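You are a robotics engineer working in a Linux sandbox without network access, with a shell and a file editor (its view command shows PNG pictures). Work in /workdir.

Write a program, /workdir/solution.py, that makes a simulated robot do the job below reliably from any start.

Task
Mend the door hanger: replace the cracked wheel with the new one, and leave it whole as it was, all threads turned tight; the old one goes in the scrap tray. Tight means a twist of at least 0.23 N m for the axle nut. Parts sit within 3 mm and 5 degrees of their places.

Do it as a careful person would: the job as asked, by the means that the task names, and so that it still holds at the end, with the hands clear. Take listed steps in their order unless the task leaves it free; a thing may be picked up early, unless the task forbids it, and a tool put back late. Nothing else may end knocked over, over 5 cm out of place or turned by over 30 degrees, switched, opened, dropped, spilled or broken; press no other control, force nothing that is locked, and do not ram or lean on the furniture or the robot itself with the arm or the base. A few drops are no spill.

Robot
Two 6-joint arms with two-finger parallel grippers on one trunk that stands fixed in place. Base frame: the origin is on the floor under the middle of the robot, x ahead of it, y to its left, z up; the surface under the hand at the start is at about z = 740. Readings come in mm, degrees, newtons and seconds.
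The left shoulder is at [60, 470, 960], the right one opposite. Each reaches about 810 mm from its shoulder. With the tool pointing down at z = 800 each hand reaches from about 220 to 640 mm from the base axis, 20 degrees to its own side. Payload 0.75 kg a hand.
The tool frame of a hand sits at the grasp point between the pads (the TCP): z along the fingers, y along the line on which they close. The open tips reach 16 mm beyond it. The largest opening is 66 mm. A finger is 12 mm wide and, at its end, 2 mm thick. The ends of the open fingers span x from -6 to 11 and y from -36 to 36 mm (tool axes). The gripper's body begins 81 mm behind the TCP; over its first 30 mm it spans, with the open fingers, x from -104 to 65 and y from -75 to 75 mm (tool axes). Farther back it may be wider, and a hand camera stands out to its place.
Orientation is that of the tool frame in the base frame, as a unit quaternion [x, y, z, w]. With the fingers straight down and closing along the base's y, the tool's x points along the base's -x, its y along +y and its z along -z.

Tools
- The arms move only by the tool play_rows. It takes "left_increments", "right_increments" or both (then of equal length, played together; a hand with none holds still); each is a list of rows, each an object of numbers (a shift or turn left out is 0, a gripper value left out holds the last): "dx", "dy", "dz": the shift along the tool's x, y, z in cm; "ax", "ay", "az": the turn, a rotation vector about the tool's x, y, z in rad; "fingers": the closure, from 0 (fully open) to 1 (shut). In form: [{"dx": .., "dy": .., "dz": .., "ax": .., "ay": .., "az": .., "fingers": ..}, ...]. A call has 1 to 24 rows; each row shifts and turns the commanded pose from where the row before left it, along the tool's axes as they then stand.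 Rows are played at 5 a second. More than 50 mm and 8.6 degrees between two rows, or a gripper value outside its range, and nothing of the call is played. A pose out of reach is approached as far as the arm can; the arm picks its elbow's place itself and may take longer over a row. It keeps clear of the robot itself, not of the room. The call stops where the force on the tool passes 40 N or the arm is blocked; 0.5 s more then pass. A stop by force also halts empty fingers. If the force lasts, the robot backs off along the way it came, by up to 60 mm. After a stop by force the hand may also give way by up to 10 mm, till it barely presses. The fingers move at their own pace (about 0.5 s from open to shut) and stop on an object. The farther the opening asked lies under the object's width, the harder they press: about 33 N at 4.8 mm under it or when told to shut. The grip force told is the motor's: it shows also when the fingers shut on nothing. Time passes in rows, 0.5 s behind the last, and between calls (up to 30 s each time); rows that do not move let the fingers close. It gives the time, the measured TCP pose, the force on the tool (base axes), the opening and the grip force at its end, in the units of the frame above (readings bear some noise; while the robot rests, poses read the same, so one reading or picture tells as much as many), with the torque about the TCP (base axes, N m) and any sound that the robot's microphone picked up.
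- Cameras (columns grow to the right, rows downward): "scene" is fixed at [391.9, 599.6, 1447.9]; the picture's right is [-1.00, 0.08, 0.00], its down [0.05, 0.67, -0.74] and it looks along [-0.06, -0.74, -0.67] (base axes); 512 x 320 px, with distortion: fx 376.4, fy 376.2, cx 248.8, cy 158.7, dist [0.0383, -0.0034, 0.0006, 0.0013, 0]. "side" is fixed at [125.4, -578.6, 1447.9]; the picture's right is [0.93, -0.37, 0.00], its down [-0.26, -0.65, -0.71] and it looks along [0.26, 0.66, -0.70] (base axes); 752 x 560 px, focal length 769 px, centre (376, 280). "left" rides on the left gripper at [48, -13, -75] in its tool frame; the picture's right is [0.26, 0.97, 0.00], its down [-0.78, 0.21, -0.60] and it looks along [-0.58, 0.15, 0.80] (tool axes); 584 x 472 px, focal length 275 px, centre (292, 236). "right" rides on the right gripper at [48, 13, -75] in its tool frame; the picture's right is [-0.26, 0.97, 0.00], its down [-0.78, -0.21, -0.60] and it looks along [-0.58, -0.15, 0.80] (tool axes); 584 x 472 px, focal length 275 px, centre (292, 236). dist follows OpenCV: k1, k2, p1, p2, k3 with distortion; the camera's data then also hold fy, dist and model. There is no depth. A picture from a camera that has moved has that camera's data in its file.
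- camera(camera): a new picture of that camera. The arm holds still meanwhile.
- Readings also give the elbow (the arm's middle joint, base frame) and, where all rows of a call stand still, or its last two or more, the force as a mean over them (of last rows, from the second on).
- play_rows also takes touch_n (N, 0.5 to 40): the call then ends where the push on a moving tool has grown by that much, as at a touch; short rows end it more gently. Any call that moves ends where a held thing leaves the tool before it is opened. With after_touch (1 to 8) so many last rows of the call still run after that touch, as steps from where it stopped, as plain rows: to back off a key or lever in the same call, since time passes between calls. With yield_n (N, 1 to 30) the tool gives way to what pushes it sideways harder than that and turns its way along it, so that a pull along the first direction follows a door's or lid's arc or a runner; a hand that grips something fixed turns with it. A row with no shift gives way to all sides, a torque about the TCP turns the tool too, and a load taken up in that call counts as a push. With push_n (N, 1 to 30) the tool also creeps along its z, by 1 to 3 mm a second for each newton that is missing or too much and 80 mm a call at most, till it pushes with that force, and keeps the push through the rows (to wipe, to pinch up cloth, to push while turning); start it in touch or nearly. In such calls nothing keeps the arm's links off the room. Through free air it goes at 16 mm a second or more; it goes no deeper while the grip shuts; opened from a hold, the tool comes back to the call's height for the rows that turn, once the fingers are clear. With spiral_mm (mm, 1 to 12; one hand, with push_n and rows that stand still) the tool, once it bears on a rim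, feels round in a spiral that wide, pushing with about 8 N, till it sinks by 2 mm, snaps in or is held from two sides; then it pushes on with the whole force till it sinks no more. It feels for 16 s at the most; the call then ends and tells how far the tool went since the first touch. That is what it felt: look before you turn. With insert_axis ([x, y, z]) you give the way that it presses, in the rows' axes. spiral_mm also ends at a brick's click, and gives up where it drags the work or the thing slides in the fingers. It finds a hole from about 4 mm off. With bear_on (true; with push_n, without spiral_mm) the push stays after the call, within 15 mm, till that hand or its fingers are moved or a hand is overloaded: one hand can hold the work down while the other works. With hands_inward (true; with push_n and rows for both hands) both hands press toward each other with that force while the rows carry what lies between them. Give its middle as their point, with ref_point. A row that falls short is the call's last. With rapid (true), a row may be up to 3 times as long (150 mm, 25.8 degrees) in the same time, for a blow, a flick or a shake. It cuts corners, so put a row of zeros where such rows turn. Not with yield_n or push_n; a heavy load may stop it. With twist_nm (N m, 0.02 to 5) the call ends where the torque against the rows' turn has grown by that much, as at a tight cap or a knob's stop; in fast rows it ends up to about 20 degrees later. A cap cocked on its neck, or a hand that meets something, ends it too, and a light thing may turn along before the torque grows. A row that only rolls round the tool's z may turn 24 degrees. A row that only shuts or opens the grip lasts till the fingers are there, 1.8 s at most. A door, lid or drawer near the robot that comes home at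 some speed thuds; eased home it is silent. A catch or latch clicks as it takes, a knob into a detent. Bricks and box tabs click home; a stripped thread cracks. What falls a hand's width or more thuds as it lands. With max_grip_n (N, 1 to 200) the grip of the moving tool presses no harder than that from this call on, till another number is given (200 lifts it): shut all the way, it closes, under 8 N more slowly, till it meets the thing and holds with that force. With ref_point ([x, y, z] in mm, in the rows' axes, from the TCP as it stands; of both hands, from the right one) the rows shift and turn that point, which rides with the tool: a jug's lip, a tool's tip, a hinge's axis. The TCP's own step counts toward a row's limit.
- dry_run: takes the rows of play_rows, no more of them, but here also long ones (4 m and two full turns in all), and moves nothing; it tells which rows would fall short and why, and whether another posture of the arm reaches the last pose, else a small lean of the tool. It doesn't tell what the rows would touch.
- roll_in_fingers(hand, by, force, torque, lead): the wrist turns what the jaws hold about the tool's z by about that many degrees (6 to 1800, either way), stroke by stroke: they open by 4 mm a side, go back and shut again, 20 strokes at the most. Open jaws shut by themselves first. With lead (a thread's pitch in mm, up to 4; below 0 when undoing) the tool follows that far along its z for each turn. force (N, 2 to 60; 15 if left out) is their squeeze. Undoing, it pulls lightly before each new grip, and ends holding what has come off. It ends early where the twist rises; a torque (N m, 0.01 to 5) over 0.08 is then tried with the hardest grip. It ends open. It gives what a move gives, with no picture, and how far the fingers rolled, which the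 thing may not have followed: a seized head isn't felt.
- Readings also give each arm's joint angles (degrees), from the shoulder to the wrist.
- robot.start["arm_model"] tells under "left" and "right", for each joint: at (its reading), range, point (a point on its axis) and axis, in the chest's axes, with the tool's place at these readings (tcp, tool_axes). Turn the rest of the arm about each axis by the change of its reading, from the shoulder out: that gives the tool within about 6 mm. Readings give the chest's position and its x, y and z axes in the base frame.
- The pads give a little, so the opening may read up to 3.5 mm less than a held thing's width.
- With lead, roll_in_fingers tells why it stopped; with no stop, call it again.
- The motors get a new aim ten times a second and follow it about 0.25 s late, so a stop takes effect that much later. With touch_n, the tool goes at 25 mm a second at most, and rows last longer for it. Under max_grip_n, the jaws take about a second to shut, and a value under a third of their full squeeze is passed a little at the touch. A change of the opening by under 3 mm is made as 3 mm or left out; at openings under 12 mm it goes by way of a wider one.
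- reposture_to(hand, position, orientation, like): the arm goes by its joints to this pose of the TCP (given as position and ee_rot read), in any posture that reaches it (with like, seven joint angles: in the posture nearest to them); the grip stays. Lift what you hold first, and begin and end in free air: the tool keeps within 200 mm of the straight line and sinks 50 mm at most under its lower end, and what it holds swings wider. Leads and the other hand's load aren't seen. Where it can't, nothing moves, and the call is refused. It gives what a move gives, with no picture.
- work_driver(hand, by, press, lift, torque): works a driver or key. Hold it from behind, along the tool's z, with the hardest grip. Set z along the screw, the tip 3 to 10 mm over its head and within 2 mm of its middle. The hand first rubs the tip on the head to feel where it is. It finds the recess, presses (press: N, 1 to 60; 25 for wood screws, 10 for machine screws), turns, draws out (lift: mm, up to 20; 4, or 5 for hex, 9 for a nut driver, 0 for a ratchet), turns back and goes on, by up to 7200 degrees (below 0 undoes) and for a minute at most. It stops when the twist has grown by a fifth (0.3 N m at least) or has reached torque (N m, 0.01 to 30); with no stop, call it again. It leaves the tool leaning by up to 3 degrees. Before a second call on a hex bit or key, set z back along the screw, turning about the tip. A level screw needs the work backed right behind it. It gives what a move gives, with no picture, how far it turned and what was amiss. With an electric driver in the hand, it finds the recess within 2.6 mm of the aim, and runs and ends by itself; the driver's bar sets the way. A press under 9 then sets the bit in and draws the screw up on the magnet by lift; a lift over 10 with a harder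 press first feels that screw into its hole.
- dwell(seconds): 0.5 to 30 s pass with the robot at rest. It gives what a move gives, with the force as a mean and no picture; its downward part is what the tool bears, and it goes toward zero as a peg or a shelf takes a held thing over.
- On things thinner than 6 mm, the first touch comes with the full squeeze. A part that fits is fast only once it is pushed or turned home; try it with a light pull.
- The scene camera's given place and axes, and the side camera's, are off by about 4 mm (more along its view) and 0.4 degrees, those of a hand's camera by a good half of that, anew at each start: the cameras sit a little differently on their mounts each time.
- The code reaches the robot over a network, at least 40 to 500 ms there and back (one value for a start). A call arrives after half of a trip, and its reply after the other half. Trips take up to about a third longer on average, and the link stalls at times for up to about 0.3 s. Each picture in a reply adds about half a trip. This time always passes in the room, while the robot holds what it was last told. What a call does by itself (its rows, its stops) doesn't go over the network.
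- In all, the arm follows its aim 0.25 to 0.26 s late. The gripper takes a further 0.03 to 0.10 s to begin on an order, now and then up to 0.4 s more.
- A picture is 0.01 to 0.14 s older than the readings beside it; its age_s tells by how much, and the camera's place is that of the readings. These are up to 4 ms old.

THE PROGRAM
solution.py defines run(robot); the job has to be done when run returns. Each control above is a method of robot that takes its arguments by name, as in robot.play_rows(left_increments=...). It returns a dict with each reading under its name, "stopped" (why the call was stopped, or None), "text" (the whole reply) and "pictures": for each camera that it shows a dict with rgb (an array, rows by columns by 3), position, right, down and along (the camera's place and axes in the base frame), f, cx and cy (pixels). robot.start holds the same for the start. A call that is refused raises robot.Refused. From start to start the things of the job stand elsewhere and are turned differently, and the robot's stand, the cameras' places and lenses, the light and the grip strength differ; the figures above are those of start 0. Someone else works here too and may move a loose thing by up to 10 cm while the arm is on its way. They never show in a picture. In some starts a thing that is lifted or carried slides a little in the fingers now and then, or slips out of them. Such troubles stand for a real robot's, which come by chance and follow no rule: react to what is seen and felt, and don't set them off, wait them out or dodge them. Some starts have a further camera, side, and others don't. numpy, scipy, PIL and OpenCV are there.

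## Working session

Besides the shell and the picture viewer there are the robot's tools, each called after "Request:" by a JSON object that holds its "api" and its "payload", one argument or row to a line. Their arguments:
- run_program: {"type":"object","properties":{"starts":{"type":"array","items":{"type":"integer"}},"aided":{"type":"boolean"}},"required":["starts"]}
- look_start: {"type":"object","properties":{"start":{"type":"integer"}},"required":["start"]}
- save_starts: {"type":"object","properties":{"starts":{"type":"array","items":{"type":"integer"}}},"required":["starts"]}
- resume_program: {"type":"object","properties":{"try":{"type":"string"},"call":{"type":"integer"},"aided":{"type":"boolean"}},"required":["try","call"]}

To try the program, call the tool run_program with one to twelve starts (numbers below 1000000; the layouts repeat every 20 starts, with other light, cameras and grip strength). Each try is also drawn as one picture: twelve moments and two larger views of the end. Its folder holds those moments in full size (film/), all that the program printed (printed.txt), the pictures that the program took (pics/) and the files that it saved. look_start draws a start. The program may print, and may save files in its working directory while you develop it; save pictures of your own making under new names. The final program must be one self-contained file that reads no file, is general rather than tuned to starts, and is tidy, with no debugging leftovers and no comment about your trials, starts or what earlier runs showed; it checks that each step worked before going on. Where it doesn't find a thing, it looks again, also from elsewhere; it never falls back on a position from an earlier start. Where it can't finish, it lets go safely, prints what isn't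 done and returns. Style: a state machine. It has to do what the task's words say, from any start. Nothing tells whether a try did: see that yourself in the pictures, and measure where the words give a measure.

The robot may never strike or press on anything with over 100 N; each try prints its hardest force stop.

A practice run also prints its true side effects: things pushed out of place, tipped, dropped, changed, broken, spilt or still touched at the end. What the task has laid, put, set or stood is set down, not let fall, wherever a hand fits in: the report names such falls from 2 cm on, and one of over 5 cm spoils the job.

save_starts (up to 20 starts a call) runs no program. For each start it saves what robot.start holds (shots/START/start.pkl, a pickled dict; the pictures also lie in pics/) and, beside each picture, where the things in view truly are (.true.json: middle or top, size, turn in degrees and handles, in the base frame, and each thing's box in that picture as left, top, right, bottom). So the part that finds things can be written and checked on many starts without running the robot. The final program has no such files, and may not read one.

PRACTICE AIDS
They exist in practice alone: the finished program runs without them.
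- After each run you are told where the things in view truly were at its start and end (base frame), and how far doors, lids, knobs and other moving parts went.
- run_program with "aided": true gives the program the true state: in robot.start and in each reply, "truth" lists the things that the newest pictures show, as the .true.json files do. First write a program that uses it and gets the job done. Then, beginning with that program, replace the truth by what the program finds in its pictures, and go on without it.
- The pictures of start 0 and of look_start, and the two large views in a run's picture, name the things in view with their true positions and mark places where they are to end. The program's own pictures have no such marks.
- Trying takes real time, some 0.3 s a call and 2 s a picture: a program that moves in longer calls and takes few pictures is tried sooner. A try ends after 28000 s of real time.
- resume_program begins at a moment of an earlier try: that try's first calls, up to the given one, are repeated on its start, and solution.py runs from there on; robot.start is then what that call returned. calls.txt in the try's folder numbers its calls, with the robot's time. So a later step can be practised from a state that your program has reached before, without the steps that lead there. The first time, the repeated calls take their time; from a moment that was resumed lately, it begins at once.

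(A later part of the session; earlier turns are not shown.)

```bash
cd /workdir; ls; wc -l src/*.py; cat mk.sh; cat x1.py x2.py; cat ed.py
```

```text
a1.py
a2.py
dat.py
dev.py
e1.py
e10.py
e11.py
e12.py
e13.py
e14.py
e15.py
e16.py
e2.py
e3.py
e4.py
e5.py
e6.py
e7.py
e8.py
e9.py
ecom.py
ed.py
errs.pkl
exp_base.py
fing.py
fing2.py
fing3.py
fits.pkl
kin.py
lg.sh
lib.py
mk.sh
mont.py
old
paints.pkl
pics
pics.py
reach.py
runs
shots
solution.py
src
st.sh
start0
summ.py
t1.py
t10.py
t11.py
t12.py
t13.py
t14.py
t15.py
t16.py
t17.py
t18.py
t19.py
t2.py
t20.py
t21.py
t22.py
t23.py
t24.py
t3.py
t4.py
t5.py
t6.py
t7.py
t8.py
t9.py
v
x1.py
x2.py
   90 src/a_geo.py
  219 src/b_shapes.py
  345 src/c_vis.py
  315 src/d_arm.py
  135 src/e_bench.py
  713 src/f_job.py
 1817 total
#!/bin/sh
cd /workdir; cat src/[a-z]_*.py dev.py "$@" > solution.py; python3 -c "import solution"
MAXCALLS=1500;MAXPICS=150;MAXSET=10
MAXCALLS=1700;MAXPICS=170;MAXSET=16
DROPS=[0];RND=[]
_send=Arm.send
def send(s,rows,**o):
    j=JOB[0]
    if not RND: RND.append(np.random.default_rng(int(abs(s.robot.start['left_position'][0]*1000+s.robot.start['right_position'][1]*77))))
    import inspect
    st=[f.function for f in inspect.stack(0)]
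    if j.held and DROPS[0]<4 and len(rows)>5 and 'carry' in st and len(rows)>8 and RND[0].random()<(0.25 if j.held in j.nuts else 0.5 if j.held is j.plate else 0.3):
        k=RND[0].integers(1,len(rows)-5);DROPS[0]+=1
        _send(s,rows[:k]+[{'fingers':closure(s.width+8)}],**o);_send(s,[{'fingers':1.0}]+PAUSE)
        return 'TEST: let go of '+j.held.name+' at '+str(s.at[:3,3].round())
    return _send(s,rows,**o)
Arm.send=send
A,B,C,D,E_,F=['/workdir/src/'+x+'.py' for x in 'a_geo b_shapes c_vis d_arm e_bench f_job'.split()]
def sub(f,a,b):
    s=open(f).read();assert s.count(a)==1,(f,a,s.count(a));open(f,'w').write(s.replace(a,b))
def between(f,a,b,new):
    s=open(f).read();assert s.count(a)==1,(f,a,s.count(a));i=s.index(a);j=s.index(b,i) if b else len(s);open(f,'w').write(s[:i]+new+s[j:])
```

```bash
cd /workdir; cat src/a_geo.py src/b_shapes.py src/d_arm.py
```

```text
from contextlib import suppress
from itertools import product, takewhile

import cv2
import numpy as np
from scipy.spatial.transform import Rotation

# ---------------------------------------------------------------- geometry

UP = np.array([0.0, 0.0, 1.0])


def rot(v):
    return Rotation.from_rotvec(v).as_matrix()


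def rotvec(R):
    return Rotation.from_matrix(R).as_rotvec()


def rz(deg):
    return rot([0, 0, np.radians(deg)])


def pose(R=None, p=(0, 0, 0)):
    T = np.eye(4)
    if R is not None:
        T[:3, :3] = R
    T[:3, 3] = p
    return T


def shift(x=0.0, y=0.0, z=0.0):
    return pose(None, (x, y, z))


def inv(T):
    return pose(T[:3, :3].T, -T[:3, :3].T @ T[:3, 3])


def apply(T, P):
    return np.asarray(P, float) @ T[:3, :3].T + T[:3, 3]


def nudge(d):
    """The pose of a small motion: a shift in mm and a rotation vector."""
    return pose(rot(d[3:]), d[:3])


def motion(T):
    return np.r_[T[:3, 3], rotvec(T[:3, :3])]


def adjoint(T):
    """Carries a small motion from the frame T into the frame that T is given in."""
    R = T[:3, :3]
    return np.block([[R, np.cross(T[:3, 3], R.T).T], [np.zeros((3, 3)), R]])


def spread(mm, deg):
    """Covariance of a pose from its standard deviations."""
    return np.diag(np.r_[np.broadcast_to(mm, 3), np.radians(np.broadcast_to(deg, 3))] ** 2)


def unit(v):
    return v / (np.linalg.norm(v, axis=-1, keepdims=True) + 1e-12)


def turn_onto(a, b):
    """The rotation vector that takes one direction onto another."""
    axis = np.cross(a, b)
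    return unit(axis) * np.arctan2(np.linalg.norm(axis), np.dot(a, b))


def turned(T, R, about=None):
    """A pose turned about a point, by default about its own origin."""
    about = T[:3, 3] if about is None else np.asarray(about, float)
    return pose(R, about - R @ about) @ T


def tilt_of(T):
    return np.degrees(np.arccos(min(1.0, abs(T[2, 2]))))


def yaw_of(T):
    return np.degrees(np.arctan2(-T[0, 1], T[1, 1]))


def wrap(deg, period=360.0):
    return (deg + period / 2) % period - period / 2


# ---------------------------------------------------------------- shapes

# Each material's rough colour in the light and in the shade, and how far its brightness and hue may stray.
PAINTS = {
    'table': ((130, 142, 122), (95, 104, 89), 0.15, 0.08),
    'wood': ((166, 131, 85), (71, 56, 32), 0.15, 0.13),
    'dark': ((61, 61, 57), (25, 24, 21), 0.12, 0.11),
    'steel': ((156, 161, 154), (44, 45, 40), 0.25, 0.11),
    'brass': ((165, 130, 47), (75, 59, 21), 0.25, 0.17),
    'yellow': ((148, 125, 60), (78, 64, 25), 0.15, 0.13),
    'white': ((218, 219, 206), (92, 90, 79), 0.1, 0.08),
    'red': ((160, 75, 66), (70, 21, 16), 0.2, 0.45),
}
PAINT_INDEX = {name: 2 * i for i, name in enumerate(PAINTS)}
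TONE_AXES = np.array([[0.25, 2.0, 0.0], [0.3, -2.0, 1.2], [0.1, 0.0, -1.2]], np.float32)


def tone(rgb):
    """Log brightness and two log colour ratios."""
    return np.log(np.asarray(rgb, np.float32) + 14) @ TONE_AXES


TONES = tone([colour for paint in PAINTS.values() for colour in paint[:2]])


def likeness(tones, paint):
    """From 0 to 1, how much each tone looks like a paint."""
    leeway, stray = list(PAINTS.values())[paint // 2][2:]
    light, shade = TONES[paint], TONES[paint + 1]
    miss = tones - shade - np.clip((tones[..., :1] - shade[0]) / (light[0] - shade[0]), 0, 1) * (light - shade)
    return np.exp(-0.5 * ((np.maximum(np.abs(miss[..., 0]) - leeway, 0) / 0.1) ** 2
                          + (miss[..., 1] ** 2 + miss[..., 2] ** 2) / stray ** 2))


def circle(at, radius, step):
    """Points round a circle and the directions along it."""
    a = np.linspace(0, 2 * np.pi, max(10, int(2 * np.pi * radius / step)), endpoint=False)
    return at + radius * np.c_[np.cos(a), np.sin(a)], np.c_[-np.sin(a), np.cos(a)]


def chord(origin, flat, radius):
    """Where level rays enter and leave a circle about zero."""
    a, b = (flat ** 2).sum(1) + 1e-12, flat @ origin
    disc = b * b - a * (origin @ origin - radius ** 2)
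    root = np.sqrt(np.maximum(disc, 0))
    return np.where(disc > 0, (-b - root) / a, np.inf), (-b + root) / a


def raised(flat, z):
    return np.c_[flat, np.full(len(flat), z)]


def box(x0, x1, y0, y1):
    return [(x0, y0), (x1, y0), (x1, y1), (x0, y1)]


class Solid:
    """An upright cylinder (radius) or convex prism (corners, anticlockwise), with bores and painted rings."""

    def __init__(self, paint, z0, z1, radius=None, corners=None, at=(0, 0), rims='tbs', bores=(), rings=()):
        self.paint, self.z0, self.z1, self.radius, self.rims = PAINT_INDEX[paint], z0, z1, radius, rims
        self.at, self.bores, self.rings = np.array(at, float), np.reshape(bores, (-1, 3)), rings
        if radius is None:
            self.corners = np.array(corners, float) + self.at
            along = unit(np.roll(self.corners, -1, 0) - self.corners)
            self.normals = np.c_[along[:, 1], -along[:, 0]]
            self.offsets = (self.normals * self.corners).sum(1)

    def hit(self, eye, rays):
        """Distance along each ray (inf for a miss) and the paint that it meets."""
        dz = np.where(np.abs(rays[:, 2]) < 1e-9, 1e-9, rays[:, 2])
        za, zb = (self.z0 - eye[2]) / dz, (self.z1 - eye[2]) / dz
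        near, far, flat = np.minimum(za, zb), np.maximum(za, zb), rays[:, :2]
        if self.radius is None:
            rate = flat @ self.normals.T
            rate = np.where(np.abs(rate) < 1e-9, 1e-9, rate)
            t = (self.offsets - self.normals @ eye[:2]) / rate
            enter, leave = np.where(rate < 0, t, -np.inf).max(1), np.where(rate > 0, t, np.inf).min(1)
        else:
            enter, leave = chord(eye[:2] - self.at, flat, self.radius)
        t, on_face = np.maximum(enter, near), enter <= near
        paint, spot = np.full(len(rays), self.paint), eye[:2] + near[:, None] * flat
        for radius, name in self.rings:
            paint[on_face & (np.hypot(*(spot - self.at).T) < radius)] = PAINT_INDEX[name]
        for bore in self.bores:
            inside = on_face & (np.hypot(*(spot - bore[:2]).T) < bore[2])
            t, on_face = np.where(inside, chord(eye[:2] - bore[:2], flat, bore[2])[1], t), on_face & ~inside
        return np.where((t <= np.minimum(leave, far)) & (t > 0), t, np.inf), paint + ~on_face

    def rim(self, step):
        if self.radius is not None:
            return circle(self.at, self.radius, step)
        ends = np.roll(self.corners, -1, 0)
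        counts = np.maximum(2, np.linalg.norm(ends - self.corners, axis=1) // step).astype(int)
        points = [a + np.outer((np.arange(n) + 0.8) / (n + 0.6), b - a) for a, b, n in zip(self.corners, ends, counts)]
        return np.vstack(points), np.repeat(unit(ends - self.corners), counts, 0)

    def creases(self, step):
        """Points of the level edges, the directions along them, and the normals of the faces that meet there."""
        lines = ([self.rim(step)] + [circle(bore[:2], bore[2], step) for bore in self.bores]
                 + [circle(self.at, radius, step) for radius, _ in self.rings])
        found = [np.zeros((0, 4, 3))]
        for mark, z, sense in (('t', self.z1, 1), ('b', self.z0, -1)):
            for index, (points, ways) in enumerate(lines if mark in self.rims else []):
                face = raised(0 * points, sense)
                side = face if index else raised(ways[:, ::-1] * [1, -1], 0)
                found.append(np.stack([raised(points, z), raised(ways, 0), face, side], 1))
        return np.vstack(found)

    def edges(self, eye, step):
        """Points and directions along all edges, with the upright ones as the eye sees them."""
        found = [self.creases(step)[:, :2]]
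        if 's' in self.rims:
            if self.radius is None:
                posts = self.corners
            else:
                o = eye[:2] - self.at
                a = np.arctan2(o[1], o[0]) + np.arccos(min(1.0, self.radius / (np.hypot(*o) + 1e-9))) * np.r_[1, -1]
                posts = self.at + self.radius * np.c_[np.cos(a), np.sin(a)]
            for z in np.arange(self.z0 + step, self.z1 - step / 2, 1.5 * step):
                found.append(np.stack([raised(posts, z), raised(0 * posts, 1)], 1))
        return np.vstack(found)


class Shape:
    """Solids that belong together, with a thin sample of their faces and edges."""

    def __init__(self, solids, step):
        self.solids, self.step = solids, step
        self.creases = np.vstack([s.creases(step) for s in solids])
        self.hull = np.vstack([raised(s.rim(min(step, 4))[0], z) for s in solids for z in (s.z0, s.z1)])
        self.low, self.high = self.hull.min(0), self.hull.max(0)
        self.middle = (self.low + self.high) / 2
        self.radius = np.linalg.norm(self.hull - self.middle, axis=1).max() + 1
        half = (self.high - self.middle)[:2] // step + 0.5
        grid = np.stack(np.meshgrid(*[np.arange(-n, n + 1) * step for n in half]), -1).reshape(-1, 2) + self.middle[:2]
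        patches = []
        for sense in (1, -1):
            eye = sense * 1e5 * UP
            rays = unit(raised(grid, 0) - eye)
            t, paint = self.hit(eye, rays)
            met = np.isfinite(t)
            patches.append(np.c_[eye + t[met, None] * rays[met], raised(0 * grid[met], sense),
                                 np.ones(met.sum()), paint[met]])
        for s in solids:
            if 's' in s.rims:
                points, ways = s.rim(step)
                area = np.linalg.norm(points - np.roll(points, 1, 0), axis=1).mean() * (s.z1 - s.z0) / step ** 2
                patches.append(np.c_[raised(points, (s.z0 + s.z1) / 2), raised(ways[:, ::-1] * [1, -1], 0),
                                     np.tile([area, s.paint], (len(points), 1))])
        skin = np.vstack(patches)
        self.skin, self.normals, self.areas = skin[:, :3], skin[:, 3:6], skin[:, 6] / len(patches[0])
        self.paints = skin[:, 7].astype(int) // 2 * 2
        self.feet = np.vstack([self.hull[::1 + len(self.hull) // 60], self.skin[::1 + len(self.skin) // 30]])

    def hit(self, eye, rays):
        depth, paint = np.full(len(rays), np.inf), np.zeros(len(rays), int)
        near = np.flatnonzero(np.linalg.norm(np.cross(unit(rays), self.middle - eye), axis=1) < self.radius)
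        for solid in self.solids if len(near) else []:
            t, p = solid.hit(eye, rays[near])
            paint[near], depth[near] = np.where(t < depth[near], p, paint[near]), np.minimum(t, depth[near])
        return depth, paint


# The world's frame lies on the bench under the axle, with y along the strap. A loose part's frame lies in its middle.
AXLE, POST = (0.0, 0.0), (0.0, -64.0)
SHOULDER, PLATE_TOP, STUD_TOP, PITCH, TRAY_FLOOR = 74.0, 82.0, 91.0, 1.5, 4.0


def block_solids():
    return ([Solid('wood', 0, 29.0, corners=box(-39.65, 39.65, -94.7, 199.6))]
            + [Solid('steel', 29, 46, 3.9, at=(0, y), rims='t') for y in (75, 165)]
            + [Solid('steel', 29, 30.1, 3.95, at=(x, y), rims='t') for x in (-30, 30) for y in (-80, 185)])


def strap_solids():
    """The strap with its two studs and the collar under the wheel."""
    return ([Solid('dark', 29.0, 34.4, corners=box(-19.9, 19.9, -85, 190)),
             Solid('brass', 35, 42.8, 12.9, rims='t'),
             Solid('steel', 35, SHOULDER - 0.5, 7.45, at=AXLE, rims='ts'),
             Solid('steel', 35, SHOULDER - 0.5, 8.45, at=POST, rims='ts')]
            + [Solid('steel', 73, STUD_TOP - 1.2, 4.6, at=at, rims='ts') for at in (AXLE, POST)])


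def wheel_solids(paint, z=0.0):
    hub = dict(bores=[(0, 0, 7.9)], rings=((17.4, 'steel'), (15.2, 'dark'), (11.2, 'steel')))
    return [Solid(paint, z + 6, z + 10.2, 27.9, rims='ts', bores=hub['bores']),
            Solid(paint, z - 10.2, z - 6, 27.9, rims='bs', bores=hub['bores']),
            Solid(paint, z - 11, z + 11, 22.5, **hub)]


def collar_solids(z=0.0):
    return [Solid('brass', z - 3.8, z + 3.8, 12.9, bores=[(0, 0, 8.0)])]


def plate_solids(y=0.0, z=0.0):
    return [Solid('dark', z - 3.6, z + 3.8, corners=box(-17.7, 17.7, -49.7, 49.7), at=(0, y),
                  bores=[(0, y - 32, 5.9), (0, y + 32, 5.9)])]


def nut_solids(y=0.0, z=0.0):
    corners = [9.85 * np.array([np.cos(a), np.sin(a)]) for a in np.radians(np.arange(0, 360, 60))]
    return [Solid('steel', z - 4, z + 4, corners=corners, at=(0, y), bores=[(0, y, 5.3)])]


def tray_solids():
    outer = np.array([(54, -42), (54, 42), (47, 49), (-47, 49), (-54, 42), (-54, -42), (-47, -49), (47, -49)])
    walls = [Solid('red', 12, 27, corners=[a, b, 0.93 * b, 0.93 * a], rims='t')
             for a, b in zip(outer, np.roll(outer, -1, 0))]
    return [Solid('red', 0, TRAY_FLOOR, corners=0.97 * outer, rims='b')] + walls


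BLOCK, STRAP, TRAY = Shape(block_solids(), 14), Shape(strap_solids(), 12), Shape(tray_solids(), 14)
OLD_WHEEL, NEW_WHEEL = Shape(wheel_solids('yellow'), 7), Shape(wheel_solids('white'), 7)
COLLAR, PLATE, NUT = Shape(collar_solids(), 4), Shape(plate_solids(), 8.5), Shape(nut_solids(), 3)
HANGER = Shape(block_solids() + strap_solids() + wheel_solids('yellow', 54) + collar_solids(69)
               + plate_solids(-32, 78) + nut_solids(0, 86) + nut_solids(-64, 86), 12)


# ---------------------------------------------------------------- an arm

DOWN = np.diag([-1.0, 1.0, -1.0])
BENCH = 740.0
OPENING = 66.0
TIP = 16.0
STANCES = np.array(list(product(range(0, 55, 6), range(0, 360, 20))))
PAUSE = [{'dz': 0.0}] * 4
RIGHT_MOUNT = pose(rot(np.radians([-25.66, -33.39, 100.79])), [47.7, 12.67, -75.0])
MOUNTS = {'right': RIGHT_MOUNT, 'left': np.diag([1.0, -1, 1, 1]) @ RIGHT_MOUNT @ np.diag([-1.0, 1, 1, 1])}
GIVE = np.radians([0.35, 0.48, 0.3, 0.7, 0.38, 2.0])  # how far each joint trails its aim, per N m
FRICTION = np.array([[-0.22, -3.2, -1.3, -0.06, -0.29, -0.02], [0.22, 1.8, 1.0, 0.07, 0.28, 0.02]])
DOUBT = np.r_[np.radians([1.0, 0.5, 0.5, 3, 3, 6]), 30, 30, 8, np.radians(10)]
STILL = np.radians([0.03, 0.08, 0.08, 0.04, 0.04, 0.15])  # smaller joint steps are not worth a full push


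class Setback(Exception):
    """A step did not go as planned."""


def closure(width):
    return float(np.clip(1 - width / OPENING, 0, 1))


class Chain:
    """Kinematics of the six joints, in the base frame."""

    def __init__(self, start, hand):
        model, chest = start['arm_model'][hand], np.array(start['chest position'])
        self.used = [i for i, axis in enumerate(model['axis']) if np.linalg.norm(axis) > 0.5]
        self.zero = np.radians(model['at'])[self.used]
        self.limits = np.radians(model['range'])[self.used]
        self.points = np.array(model['point'])[self.used] + chest
        self.axes = unit(np.array(model['axis'])[self.used])
        self.tool = pose(rot(rotvec(np.array(model['tool_axes']).T)), model['tcp'] + chest)
        self.shoulder = self.points[1]
        self.hand_length = np.linalg.norm(self.tool[:3, 3] - self.points[4])
        self.span = np.linalg.norm(np.diff(self.points[[1, 2, 4]], axis=0), axis=1).sum()

    def forward(self, q):
        """The tool's pose and its Jacobian."""
        T, axes, points = np.eye(4), [], []
        for axis, point, R in zip(self.axes, self.points, rot(self.axes * (q - self.zero)[:, None])):
            axes.append(T[:3, :3] @ axis)
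            points.append(apply(T, point))
            T = T @ pose(R, point - R @ point)
        T = T @ self.tool
        return T, np.vstack([np.cross(axes, T[:3, 3] - np.array(points)).T, np.transpose(axes)])

    def inverse(self, goal, q):
        for _ in range(40):
            T, J = self.forward(q)
            step = np.linalg.lstsq(J, np.r_[goal[:3, 3] - T[:3, 3], rotvec(goal[:3, :3] @ T[:3, :3].T)], None)[0]
            size = np.abs(step).max()
            q = q + step * min(1.0, 0.15 / (size + 1e-12))
            if size < 1e-5:
                break
        return q


class Arm:
    """Moves one soft arm by its readings, and learns from its camera where the readings truly put it."""

    def __init__(self, robot, hand, state):
        self.robot, self.hand, self.state = robot, hand, state
        self.state[f'{hand}_mean force'] = state[f'{hand}_wrist_force']
        self.chain = Chain(robot.start, hand)
        self.mount, self.gains = MOUNTS[hand], 1.0
        self.load = 0.0
        self.forget()

    def forget(self):
        """Starts the estimate afresh: six joint offsets, then the world's place and turn in the base frame."""
        self.belief = np.r_[np.zeros(6), 0, 0, BENCH, 0]
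        self.errors, self.cov, self.sightings = self.belief.copy(), np.diag(DOUBT ** 2), []

    # ---- readings

    def reading(self, name):
        return np.array(self.state[f'{self.hand}_{name}'], float)

    @property
    def width(self):
        return float(self.reading('grip_width'))

    @property
    def joints(self):
        """The joint readings, made finer by the pose reading."""
        q = np.radians(self.reading('joint angles')[self.chain.used])
        T, J = self.chain.forward(q)
        turn = Rotation.from_quat(self.reading('ee_rot')).as_matrix()
        miss = np.r_[self.reading('position') - T[:3, 3], rotvec(turn @ T[:3, :3].T)]
        weight = np.repeat([0.15, 0.001], 3) ** -2.0
        return q + np.linalg.solve(J.T @ (J * weight[:, None]) + np.eye(6) / 0.0005 ** 2, J.T @ (weight * miss))

    def torques(self, q, force=None, torque=None):
        """What the motors give beyond the arm's weight: friction, and the load on the tool."""
        T, J = self.chain.forward(q)
        wrist = J[:3] + np.cross(J[3:].T, -self.chain.hand_length * T[:3, 2]).T
        if force is None:
            force, torque = self.reading('mean force'), self.reading('wrist_torque')
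        return -wrist.T @ force / 1000 - J[3:].T @ torque

    def sag(self, q):
        T = self.chain.forward(q)[0]
        out = np.linalg.norm((T[:3, 3] - self.chain.hand_length * T[:3, 2] - self.chain.shoulder)[:2])
        return np.radians([0, 1.0 - 0.0026 * out, 0, 0, 0, 0])

    # ---- where the arm truly is

    @property
    def world(self):
        """The world's pose in the base frame."""
        return pose(rot([0, 0, self.errors[9]]), self.errors[6:9])

    def place(self, q):
        return inv(self.world) @ self.chain.forward(q + self.errors[:6])[0]

    @property
    def at(self):
        return self.place(self.joints)

    def solve(self, goal, q):
        return self.chain.inverse(self.world @ goal, q + self.errors[:6]) - self.errors[:6]

    def expect(self, q):
        """The world's pose in the camera, and how it moves with the errors."""
        T, J = self.chain.forward(q + self.errors[:6])
        back = inv(self.world)
        slope = np.zeros((6, 10))
        slope[:, :6] = -adjoint(back @ shift(*T[:3, 3])) @ J
        slope[:3, 6:9], slope[5, 9] = back[:3, :3], 1
        return inv(back @ T @ self.mount), slope

    def move_world(self, T):
        """Puts the world's frame on the bench at a pose that is given in the present one."""
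        T = self.world @ T
        self.belief[[6, 7, 9]] = self.errors[[6, 7, 9]] = *T[:2, 3], np.radians(yaw_of(T))

    def learn(self, seen, weight):
        """Takes in the world's pose as the camera sees it now."""
        self.sightings.append((self.joints, seen, weight))
        for _ in range(3 if len(self.sightings) < 5 else 1):
            info, pull = np.diag(DOUBT ** -2.0), (self.belief - self.errors) / DOUBT ** 2
            for q, seen, weight in self.sightings:
                T, slope = self.expect(q)
                miss = motion(inv(T) @ seen)
                weighed = slope.T @ weight / (1 + (len(self.sightings) > 4) * (miss @ weight @ miss) / 40)
                info, pull = info + weighed @ slope, pull + weighed @ miss
            self.cov = np.linalg.inv(info)
            self.errors = self.errors + self.cov @ pull

    @property
    def shoulder(self):
        return apply(inv(self.world), self.chain.shoulder)

    def slack(self, goals):
        """By how many millimetres the arm is longer than each pose needs."""
        wrists = goals[..., :3, 3] - self.chain.hand_length * goals[..., :3, 2]
        return self.chain.span - np.linalg.norm(wrists - self.shoulder, axis=-1)

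    def leaned(self, goal, deg, about=None):
        """The pose with the wrist tipped toward the shoulder."""
        return turned(goal, rot(np.radians(deg) * unit(np.cross(goal[:3, 3] - self.shoulder, UP))), about)

    def pointing_at(self, target, distance):
        """Poses of every turn and of many leans that point the hand at a place."""
        return np.array([self.leaned(pose(rz(yaw) @ DOWN, target), lean) for lean, yaw in STANCES]) @ shift(z=-distance)

    def within_reach(self, goal, slack=12.0, about=None):
        for deg in range(60):
            if self.slack(self.leaned(goal, deg, about)) >= slack:
                return self.leaned(goal, deg, about)
        raise Setback('a place is out of reach')

    def posture(self, goal):
        """The joints for a pose, or None where they would come near their limits."""
        links, q = self.chain, self.chain.zero.copy()
        now, then = ((T[:3, 3] - links.shoulder) * [1, 1, 0] for T in (links.tool, self.world @ goal))
        q[0] += turn_onto(now, then) @ links.axes[0]
        q[5] += np.radians(yaw_of(goal) - yaw_of(self.place(q))) * np.sign(links.axes[5, 2])
        q = np.radians(wrap(np.degrees(self.solve(goal, q))))
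        room = np.minimum(q - links.limits[:, 0], links.limits[:, 1] - q).min()
        there = np.abs(self.place(q) - goal).max() < 0.01
        return q if there and room > np.radians(5) and abs(q[3]) < np.radians(80) else None

    def near(self, goal):
        """Whether a pose lies about under the hand, with no long way round for the wrist."""
        q = self.posture(goal)
        return q is not None and np.hypot(*self.miss(goal)[:2]) < 20 and abs(q - self.joints)[5] < np.radians(40)

    @property
    def twist(self):
        """The last joint's angle; anticlockwise as seen from behind the hand counts positive."""
        return np.degrees(self.joints[5]) * -np.sign(self.chain.axes[5] @ self.chain.tool[:3, 2])

    @property
    def torque(self):
        """How hard the hand twists what it holds."""
        return abs(self.torques(self.joints)[5])

    # ---- moving

    def send(self, rows, **options):
        reply = self.robot.play_rows(**{f'{self.hand}_increments': rows}, **options)
        self.state.update({f'{hand}_mean force': reply[f'{hand}_wrist_force'] for hand in MOUNTS}, **reply)
        return reply['stopped'] or 'would meet' in reply['text'] and "the robot's own body is in the way"

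    def play(self, rows, **options):
        """Plays rows and tells whether they were stopped by the torque."""
        for first in range(0, len(rows), 24):
            stopped = self.send(rows[first:first + 24], **options)
            if stopped:
                self.send(PAUSE)
                if 'torque grew' in stopped:
                    return True
                raise Setback(stopped)
        return False

    def drive(self, path, width=None, push=0.0, **options):
        """Takes the joints through a path, aiming each far enough ahead to overcome its friction."""
        q = self.joints
        torque = self.torques(q)
        aim, rows = self.chain.forward(q + self.sag(q) + GIVE * torque)[0], []
        for goal in path:
            low, high = FRICTION + self.torques(goal, (push - self.load) * UP, np.zeros(3))
            way, middle = np.clip((goal - q) / STILL, -1, 1), (low + high) / 2
            edge = np.where(way > 0, np.clip(torque, high, 2 * high - middle), np.clip(torque, 2 * low - middle, low))
            torque = middle + np.abs(way) * (edge - middle)
            target, q = self.chain.forward(goal + self.sag(goal) + GIVE * torque)[0], goal
            step = motion(inv(aim) @ target)
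            count = int(max(np.linalg.norm(step[:3]) / 48, np.degrees(np.linalg.norm(step[3:])) / 8.4)) + 1
            for left in range(count, 0, -1):
                step = motion(inv(aim) @ target) / left
                aim = aim @ nudge(step)
                rows.append(dict(zip(('dx', 'dy', 'dz', 'ax', 'ay', 'az'), map(float, step / [10, 10, 10, 1, 1, 1]))))
        if width is not None:
            rows[0]['fingers'] = closure(width)
        self.play(rows + PAUSE, **options)

    def roll(self, deg, pace=23.0, **options):
        """Turns the last joint alone."""
        count = int(abs(deg) / pace) + 1
        return self.play([{'az': float(-np.radians(deg) / count)}] * count, **options)

    def go(self, *goals, pace=20.0, **options):
        """Straight lines through the poses."""
        q, path = self.joints, []
        here = self.place(q)
        for goal in goals:
            goal = self.within_reach(goal, 3)
            move, turn = goal[:3, 3] - here[:3, 3], rotvec(goal[:3, :3] @ here[:3, :3].T)
            count = int(max(np.linalg.norm(move) / pace, np.degrees(np.linalg.norm(turn)) / 7)) + 1
            for share in np.arange(1, count + 1) / count:
                q = self.solve(pose(rot(share * turn) @ here[:3, :3], here[:3, 3] + share * move), q)
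                path.append(q)
            here = goal
        self.drive(path, **options)

    def rise(self, mm, **options):
        """Goes straight up by about so much, or a little more."""
        goal = shift(z=mm) @ self.at
        for _ in range(3):
            if self.miss(goal)[2] > 4:
                self.go(goal, **options)

    def miss(self, goal):
        T = self.at
        return np.r_[goal[:3, 3] - T[:3, 3], np.degrees(rotvec(goal[:3, :3] @ T[:3, :3].T))]

    def sway(self, steps, **options):
        """Small level moves (x, y and a turn in degrees, each from here) by the wrist alone, which is finer."""
        q = self.joints
        J = np.kron(np.eye(2), self.world[:3, :3].T) @ self.chain.forward(q + self.errors[:6])[1]
        steps = np.linalg.solve(J[[0, 1, 5], 3:], (np.array(steps) * [1, 1, np.pi / 180]).T).T
        self.drive([q + np.r_[0, 0, 0, step] for step in steps], **options)

    def settle(self, goal, across=0.4, height=1.0, tilt=1.0, turn=0.5, tries=12):
        """Corrects until the tool is there; the last sideways steps are left to the wrist."""
        for attempt in range(tries):
            miss = self.miss(goal)
            off = miss / (1 + 0.07 * attempt)
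            if abs(off[2]) > height or np.hypot(*off[3:5]) > tilt or np.hypot(*off[:2]) > 2.5 + across:
                self.drive([self.solve(goal, self.joints)])
            elif np.hypot(*off[:2]) > across or abs(off[5]) > turn:
                self.sway([miss[[0, 1, 5]]])
            else:
                break
        return self.miss(goal)

    def grip(self, width):
        self.play([{'fingers': closure(width)}] + PAUSE)
        return self.width

    # ---- its camera

    def shot(self, picture):
        shot = Shot(picture, self.at @ self.mount, self.gains)
        hide_fingers(shot, self.mount, self.width)
        return shot

    def shoot(self):
        return self.shot(self.robot.camera(camera=self.hand)['pictures'][self.hand])

    def adjust_camera(self, picture):
        """Takes the camera's place from the fingers, and its colour balance from the bench under the hand."""
        self.mount = fit_mount(picture, self.width, MOUNTS[self.hand])[0]
        shot = self.shot(picture)
        bench = np.stack(np.meshgrid(np.arange(290, 430, 5), np.arange(-300, 300, 5), BENCH), -1).reshape(-1, 3)
        px = shot.project(apply(shot.view @ inv(self.world), bench))
        colours = sample(shot.smooth, px)[sample(shot.clear, px) > 0.99]
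        redness = tone(colours)[:, 1]
        self.gains *= PAINTS['table'][0] / colours[np.abs(redness - np.quantile(redness, 0.35)) < 0.06].mean(0)
```

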